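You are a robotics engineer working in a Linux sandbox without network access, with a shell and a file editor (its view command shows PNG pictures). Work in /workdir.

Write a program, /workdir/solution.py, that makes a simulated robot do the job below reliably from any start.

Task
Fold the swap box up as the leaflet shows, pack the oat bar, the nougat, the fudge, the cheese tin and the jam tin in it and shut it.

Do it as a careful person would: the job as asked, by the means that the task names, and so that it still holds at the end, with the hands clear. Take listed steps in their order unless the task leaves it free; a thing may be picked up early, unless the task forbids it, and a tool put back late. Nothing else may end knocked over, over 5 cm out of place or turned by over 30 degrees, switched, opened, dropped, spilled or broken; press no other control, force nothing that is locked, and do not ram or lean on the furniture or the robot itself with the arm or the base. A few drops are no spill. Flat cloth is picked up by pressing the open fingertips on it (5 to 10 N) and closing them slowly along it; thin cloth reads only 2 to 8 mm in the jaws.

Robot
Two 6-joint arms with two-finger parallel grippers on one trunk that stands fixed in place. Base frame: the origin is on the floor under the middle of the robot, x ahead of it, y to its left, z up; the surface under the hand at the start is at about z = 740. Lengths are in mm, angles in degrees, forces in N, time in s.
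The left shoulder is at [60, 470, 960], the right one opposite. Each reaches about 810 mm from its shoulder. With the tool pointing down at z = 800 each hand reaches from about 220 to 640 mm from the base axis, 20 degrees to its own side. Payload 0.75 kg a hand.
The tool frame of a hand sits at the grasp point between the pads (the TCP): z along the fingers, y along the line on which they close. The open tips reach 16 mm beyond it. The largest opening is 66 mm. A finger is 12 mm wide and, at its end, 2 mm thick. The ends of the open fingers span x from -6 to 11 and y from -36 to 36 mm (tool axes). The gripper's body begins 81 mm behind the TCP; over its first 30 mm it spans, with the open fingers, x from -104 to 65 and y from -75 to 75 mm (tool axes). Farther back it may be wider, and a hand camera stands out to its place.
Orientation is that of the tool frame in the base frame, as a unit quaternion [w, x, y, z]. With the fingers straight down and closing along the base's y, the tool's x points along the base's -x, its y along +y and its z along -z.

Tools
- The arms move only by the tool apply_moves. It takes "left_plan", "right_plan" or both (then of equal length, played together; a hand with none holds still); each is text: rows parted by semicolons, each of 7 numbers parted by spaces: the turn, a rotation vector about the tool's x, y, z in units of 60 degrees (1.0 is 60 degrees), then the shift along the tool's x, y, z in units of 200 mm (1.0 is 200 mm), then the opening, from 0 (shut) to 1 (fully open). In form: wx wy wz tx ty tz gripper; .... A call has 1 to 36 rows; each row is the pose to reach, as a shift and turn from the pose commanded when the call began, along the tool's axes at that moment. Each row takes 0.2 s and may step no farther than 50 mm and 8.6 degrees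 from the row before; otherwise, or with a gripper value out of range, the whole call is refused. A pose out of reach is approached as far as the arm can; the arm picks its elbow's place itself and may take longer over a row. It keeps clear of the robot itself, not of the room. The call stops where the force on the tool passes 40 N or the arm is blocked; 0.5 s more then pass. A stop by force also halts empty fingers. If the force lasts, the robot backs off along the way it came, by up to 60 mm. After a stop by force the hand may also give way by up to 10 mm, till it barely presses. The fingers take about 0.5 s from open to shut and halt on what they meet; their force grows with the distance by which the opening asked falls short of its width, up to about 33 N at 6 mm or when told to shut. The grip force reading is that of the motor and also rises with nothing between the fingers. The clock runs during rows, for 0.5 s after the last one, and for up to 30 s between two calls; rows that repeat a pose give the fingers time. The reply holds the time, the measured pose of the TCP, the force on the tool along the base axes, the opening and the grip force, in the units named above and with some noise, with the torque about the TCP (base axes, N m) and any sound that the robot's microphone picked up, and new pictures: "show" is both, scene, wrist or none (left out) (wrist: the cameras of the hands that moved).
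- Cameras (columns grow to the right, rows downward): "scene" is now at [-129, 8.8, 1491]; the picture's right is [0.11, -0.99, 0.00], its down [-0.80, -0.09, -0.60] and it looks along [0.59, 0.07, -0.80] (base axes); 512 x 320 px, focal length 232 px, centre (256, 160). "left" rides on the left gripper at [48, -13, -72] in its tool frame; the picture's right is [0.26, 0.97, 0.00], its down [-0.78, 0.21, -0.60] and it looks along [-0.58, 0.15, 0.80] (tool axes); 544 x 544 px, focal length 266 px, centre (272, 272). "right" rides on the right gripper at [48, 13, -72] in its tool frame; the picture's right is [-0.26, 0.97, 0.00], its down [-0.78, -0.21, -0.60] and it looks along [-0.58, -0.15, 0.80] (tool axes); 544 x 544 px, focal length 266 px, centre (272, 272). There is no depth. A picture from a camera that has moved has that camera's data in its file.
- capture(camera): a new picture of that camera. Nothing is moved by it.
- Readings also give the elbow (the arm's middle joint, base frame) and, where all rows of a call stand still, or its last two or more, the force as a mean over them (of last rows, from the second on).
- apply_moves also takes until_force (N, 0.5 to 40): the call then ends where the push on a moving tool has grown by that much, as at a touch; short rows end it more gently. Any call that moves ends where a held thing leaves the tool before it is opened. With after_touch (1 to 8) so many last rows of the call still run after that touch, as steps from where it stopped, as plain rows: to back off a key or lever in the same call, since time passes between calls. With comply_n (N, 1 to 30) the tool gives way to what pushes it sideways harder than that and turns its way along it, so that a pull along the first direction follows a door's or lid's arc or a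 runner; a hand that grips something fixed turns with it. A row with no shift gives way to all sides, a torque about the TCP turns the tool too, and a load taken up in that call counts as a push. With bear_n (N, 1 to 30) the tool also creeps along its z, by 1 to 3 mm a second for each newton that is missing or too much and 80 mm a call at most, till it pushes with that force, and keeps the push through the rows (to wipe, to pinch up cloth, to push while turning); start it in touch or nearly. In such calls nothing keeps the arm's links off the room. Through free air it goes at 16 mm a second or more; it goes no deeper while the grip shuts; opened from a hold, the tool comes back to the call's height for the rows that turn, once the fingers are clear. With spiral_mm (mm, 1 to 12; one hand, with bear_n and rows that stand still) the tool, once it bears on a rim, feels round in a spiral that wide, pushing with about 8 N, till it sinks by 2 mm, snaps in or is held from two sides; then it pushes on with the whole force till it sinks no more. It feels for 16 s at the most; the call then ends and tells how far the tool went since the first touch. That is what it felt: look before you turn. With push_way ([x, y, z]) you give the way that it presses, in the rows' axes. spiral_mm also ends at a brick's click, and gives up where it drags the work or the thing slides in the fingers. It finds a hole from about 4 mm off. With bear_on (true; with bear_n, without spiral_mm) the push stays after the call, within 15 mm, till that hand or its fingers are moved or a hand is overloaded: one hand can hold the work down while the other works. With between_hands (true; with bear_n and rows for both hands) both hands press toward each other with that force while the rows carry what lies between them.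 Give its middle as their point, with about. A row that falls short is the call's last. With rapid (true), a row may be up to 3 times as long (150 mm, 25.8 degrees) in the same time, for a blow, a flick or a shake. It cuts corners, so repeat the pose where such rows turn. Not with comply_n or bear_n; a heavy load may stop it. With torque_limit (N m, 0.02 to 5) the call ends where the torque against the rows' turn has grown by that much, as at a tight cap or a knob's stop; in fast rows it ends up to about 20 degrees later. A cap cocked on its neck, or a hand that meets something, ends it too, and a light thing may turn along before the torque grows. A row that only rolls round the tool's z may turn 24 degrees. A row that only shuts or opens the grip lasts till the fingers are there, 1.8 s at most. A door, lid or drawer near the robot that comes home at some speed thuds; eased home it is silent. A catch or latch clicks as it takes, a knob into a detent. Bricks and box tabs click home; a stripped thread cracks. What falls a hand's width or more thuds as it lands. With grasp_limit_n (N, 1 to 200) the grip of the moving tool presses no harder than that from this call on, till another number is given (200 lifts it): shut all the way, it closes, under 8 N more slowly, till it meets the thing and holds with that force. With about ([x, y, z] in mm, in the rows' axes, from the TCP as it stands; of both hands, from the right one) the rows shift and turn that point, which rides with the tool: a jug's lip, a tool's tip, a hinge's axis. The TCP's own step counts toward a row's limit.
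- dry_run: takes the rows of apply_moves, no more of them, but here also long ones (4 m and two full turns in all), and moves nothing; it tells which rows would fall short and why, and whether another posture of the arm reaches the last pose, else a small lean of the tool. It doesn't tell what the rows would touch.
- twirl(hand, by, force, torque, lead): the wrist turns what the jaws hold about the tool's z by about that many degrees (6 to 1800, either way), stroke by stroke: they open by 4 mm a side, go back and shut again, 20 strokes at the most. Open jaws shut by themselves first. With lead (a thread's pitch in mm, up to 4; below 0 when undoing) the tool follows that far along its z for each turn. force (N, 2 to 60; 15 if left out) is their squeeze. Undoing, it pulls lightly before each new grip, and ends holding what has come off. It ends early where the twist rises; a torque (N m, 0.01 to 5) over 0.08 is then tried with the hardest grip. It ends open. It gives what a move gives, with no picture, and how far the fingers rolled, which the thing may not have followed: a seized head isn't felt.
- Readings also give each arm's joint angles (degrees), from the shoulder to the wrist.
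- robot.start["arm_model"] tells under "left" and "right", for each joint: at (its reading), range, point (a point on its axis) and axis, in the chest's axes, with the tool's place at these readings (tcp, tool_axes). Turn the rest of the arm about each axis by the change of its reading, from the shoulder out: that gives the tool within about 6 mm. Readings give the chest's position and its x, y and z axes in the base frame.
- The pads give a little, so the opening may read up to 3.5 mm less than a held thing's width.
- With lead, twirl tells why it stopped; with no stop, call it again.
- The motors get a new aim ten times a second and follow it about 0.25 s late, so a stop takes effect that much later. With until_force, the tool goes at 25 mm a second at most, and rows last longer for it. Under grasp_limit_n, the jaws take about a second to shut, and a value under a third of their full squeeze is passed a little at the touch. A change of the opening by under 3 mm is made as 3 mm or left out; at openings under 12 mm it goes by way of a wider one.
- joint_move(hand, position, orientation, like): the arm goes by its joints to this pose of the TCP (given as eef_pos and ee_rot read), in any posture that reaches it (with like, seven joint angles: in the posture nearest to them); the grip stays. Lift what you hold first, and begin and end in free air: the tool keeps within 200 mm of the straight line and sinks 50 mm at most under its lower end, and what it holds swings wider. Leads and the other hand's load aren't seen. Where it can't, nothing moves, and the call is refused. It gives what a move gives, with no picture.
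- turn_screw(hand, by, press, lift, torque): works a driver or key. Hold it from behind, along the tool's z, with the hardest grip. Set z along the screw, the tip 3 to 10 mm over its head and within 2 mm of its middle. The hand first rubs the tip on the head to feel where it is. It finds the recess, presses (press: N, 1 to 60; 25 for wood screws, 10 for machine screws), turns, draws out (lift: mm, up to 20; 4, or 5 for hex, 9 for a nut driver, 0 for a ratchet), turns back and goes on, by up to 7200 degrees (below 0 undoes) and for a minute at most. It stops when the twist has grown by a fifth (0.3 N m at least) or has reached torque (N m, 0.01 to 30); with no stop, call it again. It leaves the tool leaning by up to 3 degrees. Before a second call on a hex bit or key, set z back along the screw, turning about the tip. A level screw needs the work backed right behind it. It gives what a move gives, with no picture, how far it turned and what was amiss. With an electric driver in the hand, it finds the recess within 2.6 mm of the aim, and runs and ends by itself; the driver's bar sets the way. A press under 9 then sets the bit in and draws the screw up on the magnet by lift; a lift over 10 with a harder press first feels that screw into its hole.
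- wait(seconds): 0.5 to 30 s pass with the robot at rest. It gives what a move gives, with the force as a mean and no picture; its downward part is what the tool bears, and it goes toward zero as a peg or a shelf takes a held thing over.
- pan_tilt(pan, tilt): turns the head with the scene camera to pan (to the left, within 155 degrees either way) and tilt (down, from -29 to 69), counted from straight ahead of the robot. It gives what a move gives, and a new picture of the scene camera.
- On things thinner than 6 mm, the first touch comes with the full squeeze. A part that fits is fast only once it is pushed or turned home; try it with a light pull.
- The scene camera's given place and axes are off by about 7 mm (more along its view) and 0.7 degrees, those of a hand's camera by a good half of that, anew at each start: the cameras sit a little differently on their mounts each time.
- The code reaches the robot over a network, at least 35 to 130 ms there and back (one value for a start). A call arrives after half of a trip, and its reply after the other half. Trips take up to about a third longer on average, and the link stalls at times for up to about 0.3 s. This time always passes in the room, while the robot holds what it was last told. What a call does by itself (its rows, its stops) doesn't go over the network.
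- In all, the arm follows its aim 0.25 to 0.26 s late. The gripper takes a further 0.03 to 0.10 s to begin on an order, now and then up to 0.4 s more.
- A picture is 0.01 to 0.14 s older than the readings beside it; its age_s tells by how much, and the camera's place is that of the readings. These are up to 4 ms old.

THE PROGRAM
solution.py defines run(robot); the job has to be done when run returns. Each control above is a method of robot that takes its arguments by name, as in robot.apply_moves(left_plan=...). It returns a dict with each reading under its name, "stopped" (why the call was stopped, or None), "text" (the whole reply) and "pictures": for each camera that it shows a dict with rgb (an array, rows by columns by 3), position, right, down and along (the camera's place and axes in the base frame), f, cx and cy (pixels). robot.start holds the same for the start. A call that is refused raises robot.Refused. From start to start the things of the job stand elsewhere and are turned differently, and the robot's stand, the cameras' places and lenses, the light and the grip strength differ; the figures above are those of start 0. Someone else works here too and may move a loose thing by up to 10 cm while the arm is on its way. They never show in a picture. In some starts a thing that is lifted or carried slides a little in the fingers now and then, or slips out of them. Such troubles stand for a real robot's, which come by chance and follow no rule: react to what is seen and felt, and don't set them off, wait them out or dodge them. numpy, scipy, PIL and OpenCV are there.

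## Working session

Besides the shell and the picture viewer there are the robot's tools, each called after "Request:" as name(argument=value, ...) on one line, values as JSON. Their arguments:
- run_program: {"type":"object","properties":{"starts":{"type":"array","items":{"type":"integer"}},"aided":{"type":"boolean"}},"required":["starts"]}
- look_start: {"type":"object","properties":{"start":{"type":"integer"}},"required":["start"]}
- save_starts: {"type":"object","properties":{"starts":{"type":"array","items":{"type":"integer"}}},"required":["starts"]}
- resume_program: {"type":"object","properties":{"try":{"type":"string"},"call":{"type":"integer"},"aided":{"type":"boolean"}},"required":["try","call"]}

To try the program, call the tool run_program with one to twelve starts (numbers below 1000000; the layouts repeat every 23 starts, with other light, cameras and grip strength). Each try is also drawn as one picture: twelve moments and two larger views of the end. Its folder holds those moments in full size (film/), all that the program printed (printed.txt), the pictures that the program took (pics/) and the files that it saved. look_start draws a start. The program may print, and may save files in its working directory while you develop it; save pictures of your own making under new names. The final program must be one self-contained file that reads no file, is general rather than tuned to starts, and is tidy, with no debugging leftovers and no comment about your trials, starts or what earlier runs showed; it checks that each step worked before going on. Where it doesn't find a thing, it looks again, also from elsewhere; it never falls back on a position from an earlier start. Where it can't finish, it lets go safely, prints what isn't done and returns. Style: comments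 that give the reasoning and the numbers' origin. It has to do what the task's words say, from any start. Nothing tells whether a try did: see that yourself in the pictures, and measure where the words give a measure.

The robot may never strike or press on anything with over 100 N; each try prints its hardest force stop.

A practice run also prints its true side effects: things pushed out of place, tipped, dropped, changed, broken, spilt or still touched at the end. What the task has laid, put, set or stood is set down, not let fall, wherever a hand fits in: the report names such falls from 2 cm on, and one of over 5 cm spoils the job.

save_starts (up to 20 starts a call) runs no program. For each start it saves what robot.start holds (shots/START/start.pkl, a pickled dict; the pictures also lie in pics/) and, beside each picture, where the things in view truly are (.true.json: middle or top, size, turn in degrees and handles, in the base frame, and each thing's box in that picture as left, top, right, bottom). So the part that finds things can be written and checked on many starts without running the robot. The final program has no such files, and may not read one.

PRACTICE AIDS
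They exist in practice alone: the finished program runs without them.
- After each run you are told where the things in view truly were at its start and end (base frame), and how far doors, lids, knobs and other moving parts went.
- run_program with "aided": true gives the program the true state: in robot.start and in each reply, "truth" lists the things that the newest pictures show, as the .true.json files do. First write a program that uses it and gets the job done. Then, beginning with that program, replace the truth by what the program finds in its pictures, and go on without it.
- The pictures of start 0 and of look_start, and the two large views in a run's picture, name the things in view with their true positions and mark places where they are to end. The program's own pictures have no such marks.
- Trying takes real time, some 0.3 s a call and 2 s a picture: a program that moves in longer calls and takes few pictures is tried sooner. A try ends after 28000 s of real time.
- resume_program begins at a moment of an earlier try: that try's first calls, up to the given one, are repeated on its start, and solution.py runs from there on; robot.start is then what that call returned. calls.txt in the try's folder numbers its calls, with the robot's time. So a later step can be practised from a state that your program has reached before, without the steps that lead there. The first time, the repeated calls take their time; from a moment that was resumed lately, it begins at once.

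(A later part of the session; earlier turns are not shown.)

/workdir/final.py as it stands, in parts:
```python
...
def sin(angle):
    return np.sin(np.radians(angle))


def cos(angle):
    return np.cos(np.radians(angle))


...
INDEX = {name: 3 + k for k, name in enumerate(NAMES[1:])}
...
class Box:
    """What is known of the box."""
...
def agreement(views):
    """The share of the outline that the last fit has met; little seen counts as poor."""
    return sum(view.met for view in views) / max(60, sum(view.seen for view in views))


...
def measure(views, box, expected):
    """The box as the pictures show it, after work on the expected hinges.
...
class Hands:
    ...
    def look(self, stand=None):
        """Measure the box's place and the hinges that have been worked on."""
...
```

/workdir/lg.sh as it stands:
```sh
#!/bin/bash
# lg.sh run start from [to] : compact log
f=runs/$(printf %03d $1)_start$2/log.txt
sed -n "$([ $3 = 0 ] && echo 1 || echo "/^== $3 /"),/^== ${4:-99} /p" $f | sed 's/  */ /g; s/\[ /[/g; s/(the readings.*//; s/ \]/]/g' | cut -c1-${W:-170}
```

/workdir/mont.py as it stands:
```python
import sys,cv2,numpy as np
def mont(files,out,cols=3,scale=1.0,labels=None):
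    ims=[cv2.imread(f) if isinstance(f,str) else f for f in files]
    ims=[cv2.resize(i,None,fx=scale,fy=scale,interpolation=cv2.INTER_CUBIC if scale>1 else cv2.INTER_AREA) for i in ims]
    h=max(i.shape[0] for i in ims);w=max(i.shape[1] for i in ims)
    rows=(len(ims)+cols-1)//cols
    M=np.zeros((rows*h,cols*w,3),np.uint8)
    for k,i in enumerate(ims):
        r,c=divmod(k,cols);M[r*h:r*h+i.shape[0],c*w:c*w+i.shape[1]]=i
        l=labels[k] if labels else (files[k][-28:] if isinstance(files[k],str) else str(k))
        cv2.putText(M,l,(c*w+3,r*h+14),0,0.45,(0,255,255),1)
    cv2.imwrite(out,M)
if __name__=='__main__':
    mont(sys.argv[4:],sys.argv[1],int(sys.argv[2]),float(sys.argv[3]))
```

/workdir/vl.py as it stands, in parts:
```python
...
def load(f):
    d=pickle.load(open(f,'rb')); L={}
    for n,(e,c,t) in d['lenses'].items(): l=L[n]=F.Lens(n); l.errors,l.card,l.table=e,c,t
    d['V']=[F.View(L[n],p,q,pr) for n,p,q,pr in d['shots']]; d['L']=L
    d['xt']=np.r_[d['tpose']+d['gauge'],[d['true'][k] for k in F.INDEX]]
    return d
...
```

View /tmp/m.png

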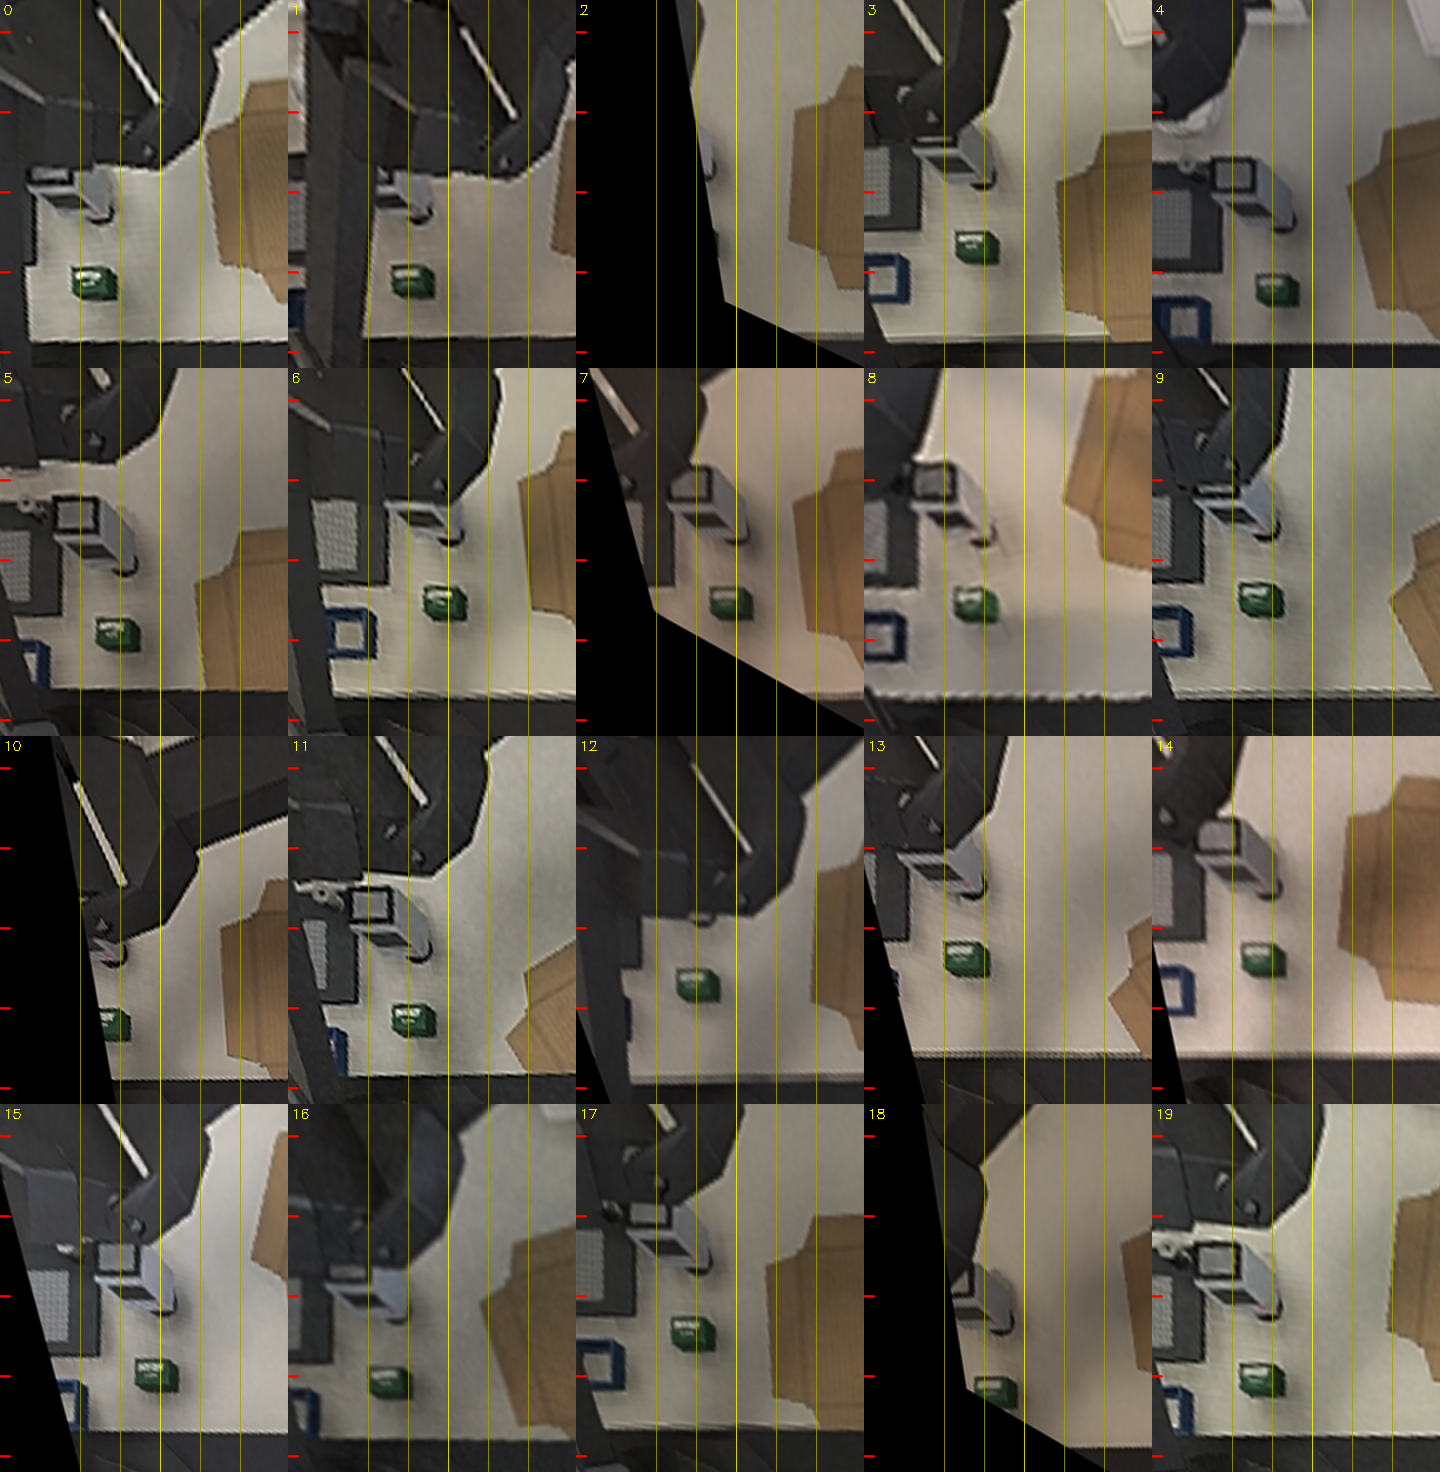

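```bash
cd /workdir
python3 - <<'E'
import pickle,cv2,numpy as np,json,glob
for s in range(20):
    p=pickle.load(open(f'shots/{s}/start.pkl','rb'))['pictures']['scene']
    xs=np.arange(400,240,-1.); ys=np.arange(640,440,-1.)
    P=np.stack([*np.meshgrid(xs,ys,indexing='ij'),np.full((len(xs),len(ys)),740)],-1)
    r=(P-np.array(p['position']))@np.c_[p['right'],p['down'],p['along']]
    px=(np.array([p['cx'],p['cy']])-.5+p['f']*r[...,:2]/r[...,2:]).astype(np.float32)
    im=cv2.remap(p['rgb'].astype(np.float32),px[...,0],px[...,1],cv2.INTER_LINEAR)+3
    g=(im[...,1]/im[...,0]>1.25)&(im[...,1]/im[...,2]>1.25)
    gy=np.percentile(P[g][:,1],1) if g.any() else np.nan; gx=np.median(P[g][:,0]) if g.any() else np.nan
    T={}
    for f in glob.glob(f'shots/{s}/pics/*.true.json'):
        d=json.load(open(f)); d=d if isinstance(d,list) else d['things']
        T.update({t['name']:t for t in d})
    b=T['swap box']; o=[]
    for n in ('oat bar','nougat','fudge','cheese tin','jam tin'):
        if n not in T: continue
        t=T[n]; a=np.radians(t['yaw']); L,W=t['size'][:2]
        o.append((round(t['centre'][1]+(abs(L/2*np.sin(a))+abs(W/2*np.cos(a)) if L!=W else 26)),int(t['centre'][0]),n[:3]))
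    o.sort(reverse=True)
    print(s,'box',b['centre'][:2],b['yaw'],'green %.0f x %.0f'%(gy,gx),'corridor %.0f'%(gy-o[0][0]),o[:3])
E
```

```text
0 box [438.0, 59.0] 7.0 green 557 x 280 corridor 728 [(-171, 391, 'nou'), (-179, 308, 'oat'), (-211, 455, 'fud')]
1 box [375.0, 21.0] -6.0 green 521 x 282 corridor 714 [(-193, 285, 'oat'), (-203, 439, 'fud'), (-229, 383, 'nou')]
2 box [411.0, 85.0] -2.0 green 525 x 342 corridor 686 [(-161, 289, 'oat'), (-164, 505, 'fud'), (-195, 416, 'nou')]
3 box [367.0, 98.0] 4.0 green 536 x 325 corridor 614 [(-78, 536, 'fud'), (-130, 361, 'oat'), (-134, 462, 'nou')]
4 box [432.0, 105.0] 14.0 green 521 x 270 corridor 669 [(-148, 372, 'nou'), (-166, 449, 'fud'), (-188, 253, 'oat')]
5 box [319.0, 101.0] 7.0 green 529 x 300 corridor 613 [(-84, 504, 'fud'), (-144, 302, 'oat'), (-152, 382, 'nou')]
6 box [458.0, 55.0] 7.0 green 480 x 340 corridor 634 [(-154, 346, 'oat'), (-168, 573, 'fud'), (-188, 494, 'nou')]
7 box [425.0, 68.0] 6.0 green 486 x 340 corridor 630 [(-144, 507, 'fud'), (-192, 356, 'oat'), (-265, 465, 'nou')]
8 box [462.0, 86.0] -14.0 green 537 x 336 corridor 694 [(-157, 571, 'fud'), (-158, 428, 'nou'), (-188, 299, 'oat')]
9 box [425.0, 46.0] 26.0 green 538 x 344 corridor 667 [(-129, 278, 'oat'), (-174, 534, 'fud'), (-190, 375, 'nou')]
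10 box [351.0, 58.0] 3.0 green 539 x 276 corridor 710 [(-171, 240, 'oat'), (-191, 501, 'fud'), (-206, 355, 'nou')]
11 box [384.0, 97.0] 32.0 green 518 x 280 corridor 608 [(-90, 504, 'fud'), (-136, 423, 'nou'), (-192, 256, 'oat')]
12 box [378.0, 57.0] -4.0 green 525 x 322 corridor 687 [(-162, 305, 'oat'), (-182, 490, 'fud'), (-186, 401, 'nou')]
13 box [414.0, 42.0] 32.0 green 546 x 355 corridor 702 [(-156, 308, 'oat'), (-183, 450, 'nou'), (-188, 531, 'fud')]
14 box [407.0, 106.0] -5.0 green 540 x 354 corridor 619 [(-79, 538, 'fud'), (-136, 437, 'nou'), (-146, 346, 'oat')]
15 box [446.0, 27.0] -11.0 green 482 x 295 corridor 675 [(-193, 391, 'nou'), (-206, 231, 'oat'), (-231, 467, 'fud')]
16 box [429.0, 89.0] 19.0 green 549 x 286 corridor 673 [(-124, 519, 'fud'), (-158, 303, 'oat'), (-160, 416, 'nou')]
17 box [365.0, 109.0] 3.0 green 529 x 347 corridor 646 [(-117, 379, 'nou'), (-131, 303, 'oat'), (-175, 495, 'fud')]
18 box [444.0, 33.0] 7.0 green 513 x 274 corridor 650 [(-137, 258, 'oat'), (-184, 348, 'nou'), (-189, 440, 'fud')]
19 box [399.0, 43.0] -6.0 green 537 x 289 corridor 707 [(-170, 251, 'oat'), (-195, 337, 'nou'), (-231, 445, 'fud')]
```

```bash
cd /workdir; cat fake2.py; W=150 ./lg.sh 83 0 18 | head -60
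```

```text
"""offline stand-in for final.py: follows commands exactly, warns on reach / joint limits / clearances"""
import sys,json,pickle,copy,numpy as np
import final as F
from final import *
np.set_printoptions(precision=0,suppress=True,linewidth=200)
F.STIFFNESS*=8
class Fake:
    class Refused(Exception): pass
    def __init__(s,start):
        s.start=pickle.load(open(f'/workdir/shots/{start}/start.pkl','rb')); s.T={t['name']:t for t in json.load(open(f'/workdir/shots/{start}/pics/000_scene.true.json'))['things']}
        s.st={h:Pose(np.array(s.start[h+'_eef_pos']),Rotation.from_quat(np.roll(s.start[h+'_ee_rot'],-1)).as_matrix(),66.) for h in SIDE}; s.n=s.t=0; s.said={}; s.q={h:inverse(h,*s.st[h][:2]) for h in SIDE}
    def chk(s,w):
        for h in SIDE:
            q=inverse(h,*s.st[h][:2],s.q[h])
            if q is None: w['reach '+h]=s.st[h].p; continue
            if np.abs(q-s.q[h]).max()>45: w['jerk '+h]=q-s.q[h]
            s.q[h]=q
            if min(*(q-LOWEST),*(HIGHEST-q))<3 or q[2]>152: w['joint '+h]=q
            P,r=spheres(h,s.st[h]); d=norm(np.maximum(P[:,[0,2]]-DECK,0))-r
            for k,z,lim in(('table',(P[10:,2]-r[10:]).min()-740,22),('parts',(P[:,2]-r+999*(P[:,1]+r<400)).min()-740,50),('deck',d.min(),10)):
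                if z<lim: w[k+' '+h]=min(z,w.get(k+' '+h,99))
        (P,r),(Q,t)=[spheres(h,s.st[h]) for h in SIDE]; d=(norm(P[:,None]-Q)-r[:,None]-t).min()
        if d<12: w['hands']=min(d,w.get('hands',99))
    def rep(s,w):
        s.n+=1; f=sys._getframe(); o=[]
        while f:
            if isinstance(f.f_locals.get('self'),Hands): o.append(f'{f.f_code.co_name}:{f.f_lineno}')
            f=f.f_back
        for k,v in w.items():
            if s.n-s.said.get(k,-99)>6: print('  WARN',s.n,o[:3],k,np.round(v,0))
            s.said[k]=s.n
        r=dict(s.start); r.update(stopped=None,text='click' if o and o[0].startswith('inner_wall') else '',t=s.t); names=[x.split(':')[0] for x in o]
        for h in SIDE:
            p,R,g=s.st[h]; q=s.q[h]; k=-SIDE[h]
            if g<1: g=9 if 'pinch_wall' in names else 5 if 'squeeze' in names else s.width if 'pack' in names and h=='right' else 2
            r.update({h+'_eef_pos':p,h+'_ee_rot':np.roll(Rotation.from_matrix(R).as_quat(),1),h+'_grip_width':g,h+'_joint angles':[k*q[0],q[1],0,q[2],k*q[3],q[4],k*q[5]]})
        return r
    def apply_moves(s,left_plan=None,right_plan=None,**kw):
        h='left' if left_plan else 'right'; p0,R0,_=s.st[h]; w={}; prev=np.zeros(7)
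        for r in np.array([[float(v) for v in r.split()] for r in (left_plan or right_plan).split(';')]):
            assert norm(r[3:6]-prev[3:6])*200<50.01 and norm(turn_of(turned(prev[:3]*60).T@turned(r[:3]*60)))<8.6; prev=r
            p,R,g=p0+R0@r[3:6]*200,R0@turned(r[:3]*60),r[6]*66
            if 'bear_n' in kw: p[2]+=743-min((p+R@[0,k*g/2,16])[2] for k in(-1,1))
            s.st[h]=Pose(p,R,g); s.chk(w); s.t+=.2
        s.t+=.5
        return s.rep(w)
    def wait(s,seconds): return s.rep({})
    def pan_tilt(s,**kw): return s.rep({})
class J(Job):
    skew=0
    def calibrate(s):
        t=s.link.robot.T['swap box']; s.park(s.right); s.park(s.left)
        for a in s.arms.values():
            for x,y,z,*l in CALIBRATION[a.hand]: a.jump(Pose(np.array([x,y,TABLE+z]),leaning(*l),OPEN))
            s.park(a)
        s.box=Box(np.r_[t['centre'][:2],t['yaw'],np.zeros(14)])
    def drag(s,place): super().drag(place); s.box=s.box.placed(s.box.origin,YAW+s.skew)
    def look(s,stand=None):
        if stand: s.aim_camera(s.arms[stand.hand],s.box.point(stand.u,stand.v),*stand[3:])
        s.box=s.box.bent(**s.expected); s.expected={}
    def view(s,arm=None): return None
    def pack(s,t): s.link.robot.width=t.size[1]; super().pack(t)
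    def inspect(s,thing,grasp,near): s.cur=Sighting(near,90 if near[1]>-50 else s.link.robot.T.get(thing.name,{'yaw':90})['yaw'],1); r=super().inspect(thing,grasp,near); s.cur=None; return r
def fsight(view,thing,middle,half):
    if getattr(job,'cur',None): return job.cur
    t=job.link.robot.T.get(thing.name,{'centre':[400,-300],'yaw':90}); return Sighting(np.r_[t['centre'][:2],759],t['yaw'],1)
F.sight=fsight
if __name__=='__main__':
    f=Fake(int(sys.argv[1])); job=J(f); job.skew=float(sys.argv[2]) if len(sys.argv)>2 else 0
    for name,done,attempt in job.steps():
        if not job.achieve(done,attempt,4): print('NOT DONE',name); break
    job.leave(); print('calls',f.n,'t',round(f.t))
== 18 shutting the lid @596 t1140
-- try @596
#598 look [337 50 2] d[-1.1 1.5 -0.1] 141/166 142/153 68/70 
#603 pinch_wall:1273<swing_lid R e[-2 2 -3] F[-2 -4 5] w8.3 box[336 48 2]
#604 pinch_wall:1273<swing_lid R e[-2 2 -3] F[-2 -4 5] w8.3 
#607 swing_lid:1921<shut L e[6 9 0] F[0 10 6] w0.0 lid=-3 box[339 45 1]
#608 swing_lid:1922<shut R e[1 -1 -3] F[-1 0 10] w8.3 
#609 swing_lid:1923<shut L e[0 3 -1] F[-5 6 1] w0.0 lid=15
#610 swing_lid:1926<shut R e[-2 0 -2] F[2 0 4] w32.4 
#611 swing_lid:1929<shut L e[0 0 2] F[-3 5 5] w0.0 bw=91 lid=59
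#612 swing_lid:1931<shut R e[-1 0 -2] F[5 5 -7] w32.4 
#613 swing_lid:1932<shut L e[0 -1 2] F[-4 5 5] w0.0 lid=66
#614 swing_lid:1933<shut R e[-3 4 0] F[1 2 4] w0.0 lid=70
#615 swing_lid:1935<shut L e[3 0 0] F[6 -4 -6] w0.0 
#616 tuck_flap:1955<shut R e[-2 3 0] F[1 2 5] w0.0 
#617 tuck_flap:1957<shut L e[-1 1 0] F[-3 3 0] w65.9 
#618 tuck_flap:1958<shut L e[1 1 1] F[-5 7 3] w65.9 
#619 tuck_flap:1959<shut L e[0 3 -12] F[-5 6 14] w65.2 
#620 tuck_flap:1959<shut L e[0 3 0] F[-3 4 10] w65.2 
#621 tuck_flap:1960<shut L e[0 3 0] F[5 3 16] w65.5 
#622 tuck_flap:1961<shut R e[-2 3 -1] F[9 12 -2] w53.6 
#623 tuck_flap:1963<shut R e[-8 8 1] F[8 3 -3] w37.8 bw=88 lid=74 flap=126
#624 tuck_flap:1963<shut R e[-8 7 1] F[4 5 -3] w37.4 lid=72 flap=121
#625 tuck_flap:1963<shut R e[-7 4 -1] F[6 6 0] w37.4 flap=116
#626 tuck_flap:1963<shut R e[-6 3 -1] F[3 5 0] w37.8 flap=114
#627 tuck_flap:1965<shut R e[-4 2 1] F[-1 0 4] w37.4 Lbe=95 lid=82
#628 tuck_flap:1966<shut R e[-2 3 1] F[-5 -8 2] w56.5 Lbe=90 Rbe=90 lid=88 flap=90 box[341 36 2]
#629 shut:1896 R e[-2 2 1] F[-6 -11 2] w56.2 lid=91 flap=88
#630 shut:1897 R e[-3 1 -9] F[-2 -2 14] w55.4 lid=95 flap=85
#631 shut:1897 R e[-3 0 0] F[1 0 15] w55.4 
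#632 shut:1898 R e[-3 0 0] F[-1 -1 21] w55.8 
#633 withdraw:1187<back_off R e[-1 -1 0] F[3 3 -4] w65.9 box[342 40 2]
#634 withdraw:1188<back_off R e[-2 1 -1] F[0 0 -6] w65.9 
#636 withdraw:1187<back_off L e[0 1 0] F[5 -5 -5] w65.9 
#637 withdraw:1188<back_off L e[1 -1 2] F[4 -7 -5] w65.9 
#641 shut:1903 R e[-3 -1 -1] F[6 5 -1] w65.9 
#643 look [342 43 2] d[-1.8 0. -0.] 114/193 89/132 bw:75/88? lid:99/95 flap:85/85 
-- try @643
#645 look [344 42 2] d[-0.1 -0.9 -0.2] 115/193 102/109 
#648 shut:1896 R e[1 0 0] F[-7 -10 0] w55.8 
#649 shut:1897 R e[0 -1 -9] F[-1 -4 15] w55.1 
#650 shut:1897 R e[0 -1 0] F[-1 -3 14] w55.1 
#651 shut:1898 R e[0 -1 0] F[1 1 23] w55.1 
#652 withdraw:1187<back_off R e[1 -1 0] F[4 6 0] w65.9 
#653 withdraw:1188<back_off R e[1 0 0] F[0 1 -5] w65.9 
#657 shut:1903 R e[3 -1 0] F[6 6 -1] w65.9 
#659 look [343 47 2] d[-0.9 4.4 -0.1] 113/193 96/133 bw:75/88 lid:100/95 flap:86/85? BADLOOK
-- try @659
#661 look [345 46 2] d[0.8 3.9 -0.2] 112/193 105/113 
#664 shut:1896 R e[2 -2 0] F[-7 -10 1] w56.2 
#665 shut:1897 R e[1 -3 -9] F[0 -1 16] w55.1 
#666 shut:1897 R e[1 -3 0] F[0 -1 14] w55.4 
#667 shut:1898 R e[1 -4 0] F[-4 -5 20] w55.8 
#668 withdraw:1187<back_off R e[2 0 0] F[7 11 -3] w65.9 
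#669 withdraw:1188<back_off R e[1 -1 2] F[1 1 -6] w65.9 
#673 shut:1903 R e[4 -2 0] F[7 5 -1] w65.9 
#675 look [345 52 2] d[0.7 9.1 0.] 113/195 105/138 bw:75/88 lid:100/95 flap:86/85? BADLOOK
-- try @675
#677 look [346 51 2] d[1.9 8.6 -0.2] 116/197 103/110 BADLOOK
#680 shut:1896 R e[3 -3 2] F[-7 -11 0] w56.2 
```

```bash
cd /workdir; W=150 ./lg.sh 83 4 18 | grep -v "swing_lid\|tuck_flap" | head -40; W=150 ./lg.sh 83 9 18 | grep -v "swing_lid\|tuck_flap" | head -30; ls runs/083_start{0,4,9}/looks | tail -100 | grep look | tr '\n' ' '
```

```text
== 18 shutting the lid @639 t1226
-- try @639
#641 look [335 51 2] d[-1.7 0.9 0.1] 126/145 131/131 70/88 
#672 shut:1896 R e[-1 1 0] F[-7 -8 2] w56.1 lid=91 flap=88
#673 shut:1897 R e[-2 -1 -9] F[1 1 15] w55.3 lid=95 flap=85
#674 shut:1897 R e[-2 -1 0] F[2 2 15] w55.5 
#675 shut:1898 R e[-2 -1 0] F[-2 -2 20] w55.8 
#676 withdraw:1187<back_off R e[0 -1 0] F[4 5 -2] w65.5 box[327 47 1]
#677 withdraw:1188<back_off R e[-1 -1 0] F[0 0 -5] w65.8 
#679 withdraw:1187<back_off L e[0 0 0] F[4 -5 -4] w66.0 
#680 withdraw:1188<back_off L e[1 -1 0] F[5 -5 -6] w66.0 
#684 shut:1903 R e[-3 2 0] F[4 4 -2] w65.8 
#686 TROUBLE the box can't be made out ['look:1117', 'shut']
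#686 look [335 51 2] d[-2.6 2.8 1.2] 47/113 85/127 bw:27/88? lid:0/95 flap:55/85 BADLOOK
#688 look [337 45 1] d[-1.1 -3.1 0.] 71/135 90/97 bw:83/88 lid:93/95 flap:84/85 
-- try @688
#690 look [335 47 1] d[-3. -1.8 0.2] 113/187 69/85 
#693 shut:1896 R e[1 0 1] F[-6 -11 0] w56.0 
#694 shut:1897 R e[0 -2 -10] F[-7 -10 15] w55.5 
#695 shut:1897 R e[0 -1 0] F[-5 -9 14] w55.4 
#696 shut:1898 R e[0 -2 0] F[-4 -6 20] w55.8 
#697 withdraw:1187<back_off R e[0 -2 0] F[0 0 -2] w65.7 
#698 withdraw:1188<back_off R e[2 0 1] F[0 -1 -4] w65.8 
#702 shut:1903 R e[1 -1 1] F[6 4 -2] w65.8 
#704 TROUBLE the box can't be made out ['look:1117', 'shut']
#704 look [335 47 1] d[-3. -1.8 0.2] 45/114 87/129 bw:83/88 lid:93/95 flap:84/85? 
#706 look [340 50 1] d[1.9 1.9 0.3] 68/125 118/124 bw:83/88 lid:94/95 flap:84/85 
== DONE
== 18 shutting the lid @606 t1213
-- try @606
#608 look [329 45 2] d[-0.7 0.6 -0.1] 127/147 130/132 48/51 
#639 shut:1896 R e[-1 1 0] F[-6 -9 1] w56.0 lid=91 flap=88
#640 shut:1897 R e[-3 -1 -8] F[0 0 14] w55.1 lid=95 flap=85
#641 shut:1897 R e[-3 -2 0] F[-2 -4 14] w55.4 
#642 shut:1898 R e[-2 -2 0] F[-1 -2 21] w55.7 
#643 withdraw:1187<back_off R e[0 -2 0] F[4 6 -3] w65.8 box[326 43 1]
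#644 withdraw:1188<back_off R e[-1 -2 -1] F[1 0 -6] w65.8 
#646 withdraw:1187<back_off L e[0 0 0] F[2 -2 -5] w66.0 
#647 withdraw:1188<back_off L e[2 -1 1] F[4 -6 -5] w66.0 
#651 shut:1903 R e[1 0 0] F[6 4 -2] w65.8 
#653 TROUBLE the box can't be made out ['look:1117', 'shut']
#653 look [329 45 2] d[-0.7 4.1 0.6] 40/107 89/133 bw:26/88? lid:0/95 flap:56/85 BADLOOK
#655 look [328 40 1] d[-1.7 -1.2 -0.5] 84/132 85/86 bw:86/88 lid:95/95 flap:85/85 
== DONE
0369_look.pkl 0378_look.pkl 0388_look.pkl 0412_look.pkl 0426_look.pkl 0445_look.pkl 0452_look.pkl 0461_look.pkl 0474_look.pkl 0487_look.pkl 0494_look.pkl 0507_look.pkl 0520_look.pkl 0527_look.pkl 0536_look.pkl 0546_look.pkl 0555_look.pkl 0568_look.pkl 0641_look.pkl 0686_look.pkl 0688_look.pkl 0690_look.pkl 0704_look.pkl 0706_look.pkl runs/083_start9/looks: 0047_look.pkl 0048_look.pkl 0061_look.pkl 0063_look.pkl 0073_look.pkl 0092_look.pkl 0110_look.pkl 0120_look.pkl 0131_look.pkl 0150_look.pkl 0169_look.pkl 0179_look.pkl 0189_look.pkl 0199_look.pkl 0209_look.pkl 0219_look.pkl 0233_look.pkl 0246_look.pkl 0248_look.pkl 0258_look.pkl 0268_look.pkl 0278_look.pkl 0289_look.pkl 0299_look.pkl 0310_look.pkl 0319_look.pkl 0329_look.pkl 0347_look.pkl 0357_look.pkl 0366_look.pkl 0376_look.pkl 0400_look.pkl 0414_look.pkl 0433_look.pkl 0440_look.pkl 0449_look.pkl 0462_look.pkl 0475_look.pkl 0482_look.pkl 0493_look.pkl 0502_look.pkl 0513_look.pkl 0522_look.pkl 0535_look.pkl 0608_look.pkl 0653_look.pkl 0655_look.pkl 
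```

```bash
cd /workdir; ./build.sh final >/dev/null 2>&1; cat build.sh; ./build.sh dev; python3 vl.py 3 0.45 83_0:643:0:t 83_0:643:1:t 83_4:686:0:t 83_4:686:1:t 83_9:653:0:t 83_9:653:1:t
```

```text
#!/bin/bash
# build.sh dev|final
cd /workdir; cat src/p[1-4].py > final.py
if [ "$1" = final ]; then cp final.py solution.py; else (cat final.py; echo "import sys; sys.path.insert(0,'/workdir')"; cat src/dev.py) > solution.py; fi
```

View /tmp/m.png

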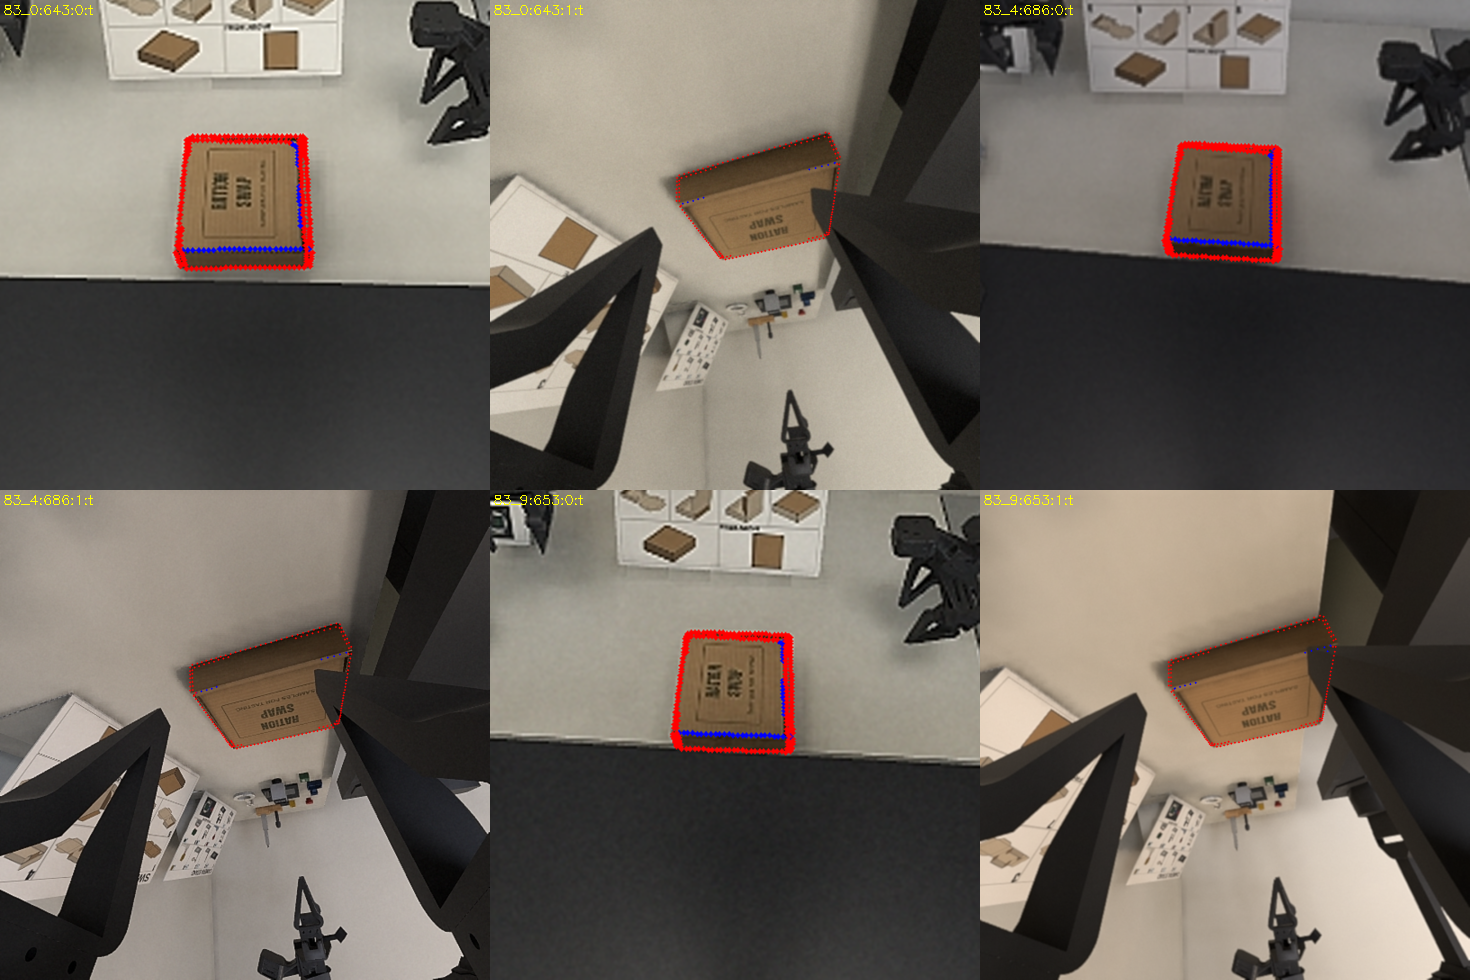

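```bash
cd /workdir; cat > ev2.py <<'E'
"""ev2.py RUN... : replay recorded looks with the current final.py"""
import sys,glob,numpy as np,final as F,vl
from final import *
from multiprocessing import Pool
def one(f):
    d=vl.load(f); V=d['V']; exp=d['expected']; box=Box(d['prior'])
    if 'lid' in exp and exp.get('back_wall',0)>70: return None
    b=measure(V,box,exp); sh=agreement(V)
    e=b.state-d['xt']; hs={k:round(e[INDEX[k]]) for k in exp if k in d['fresh']}
    return f,e[:3],hs,sh
if __name__=='__main__':
    fs=[f for r in sys.argv[1:] for f in sorted(glob.glob(f'runs/{r}/looks/*look.pkl')) if int(f.split('/')[-1][:4])<700 and not(('start6' in f or 'start7' in f) and '083' in f and int(f.split('/')[-1][:4])>230)]
    R=[r for r in Pool(2).map(one,fs) if r]
    E=np.array([r[1] for r in R]); H=np.array([v for r in R for v in r[2].values()]); S=np.array([r[3] for r in R])
    print(len(R),'pos rms',np.sqrt((E**2).mean(0)).round(2),'hinge rms %.2f'%np.sqrt((H**2).mean()),'share',np.percentile(S,(0,1,5,20,50)).round(2).tolist())
    for f,e,hs,sh in R:
        if np.abs(e).max()>4 or any(abs(v)>5 for v in hs.values()) or sh<.68: print(f[5:],e,hs,'%.2f'%sh)
E
export OMP_NUM_THREADS=1; time python3 ev2.py '083_start*'
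```

```text
313 pos rms [1.1 4.1 0.3] hinge rms 1.92 share [0.35, 0.67, 0.81, 0.92, 0.99]
083_start0/looks/0453_look.pkl [0.1 4.3 0.9] {} 0.71
083_start0/looks/0677_look.pkl [ 1.9  8.6 -0.2] {} 0.71
083_start0/looks/0693_look.pkl [ 2.7 13.2  0.1] {} 0.72
083_start4/looks/0494_look.pkl [-0.3  5.4  0.6] {} 0.77
083_start4/looks/0690_look.pkl [-3.  -1.8  0.2] {} 0.67
083_start6/looks/0200_look.pkl [ 0.6  0.4 -0.2] {'left_side': 8, 'left_front_ear': -1} 1.00
083_start6/looks/0209_look.pkl [ 7.5 54.1  0. ] {} 0.44
083_start6/looks/0211_look.pkl [ 2.4 19.9 -0.3] {} 0.52
083_start7/looks/0209_look.pkl [ 3.4 37.5 -0. ] {} 0.35
083_start8/looks/0461_look.pkl [-1.3  1.6  0.6] {'back_wall': -3, 'right_wing': -10} 0.81
083_start8/looks/0490_look.pkl [0.  1.3 1.1] {'back_wall': -2, 'left_wing': 6} 0.88
real	1m33.078s
user	2m54.756s
sys	0m2.099s
```

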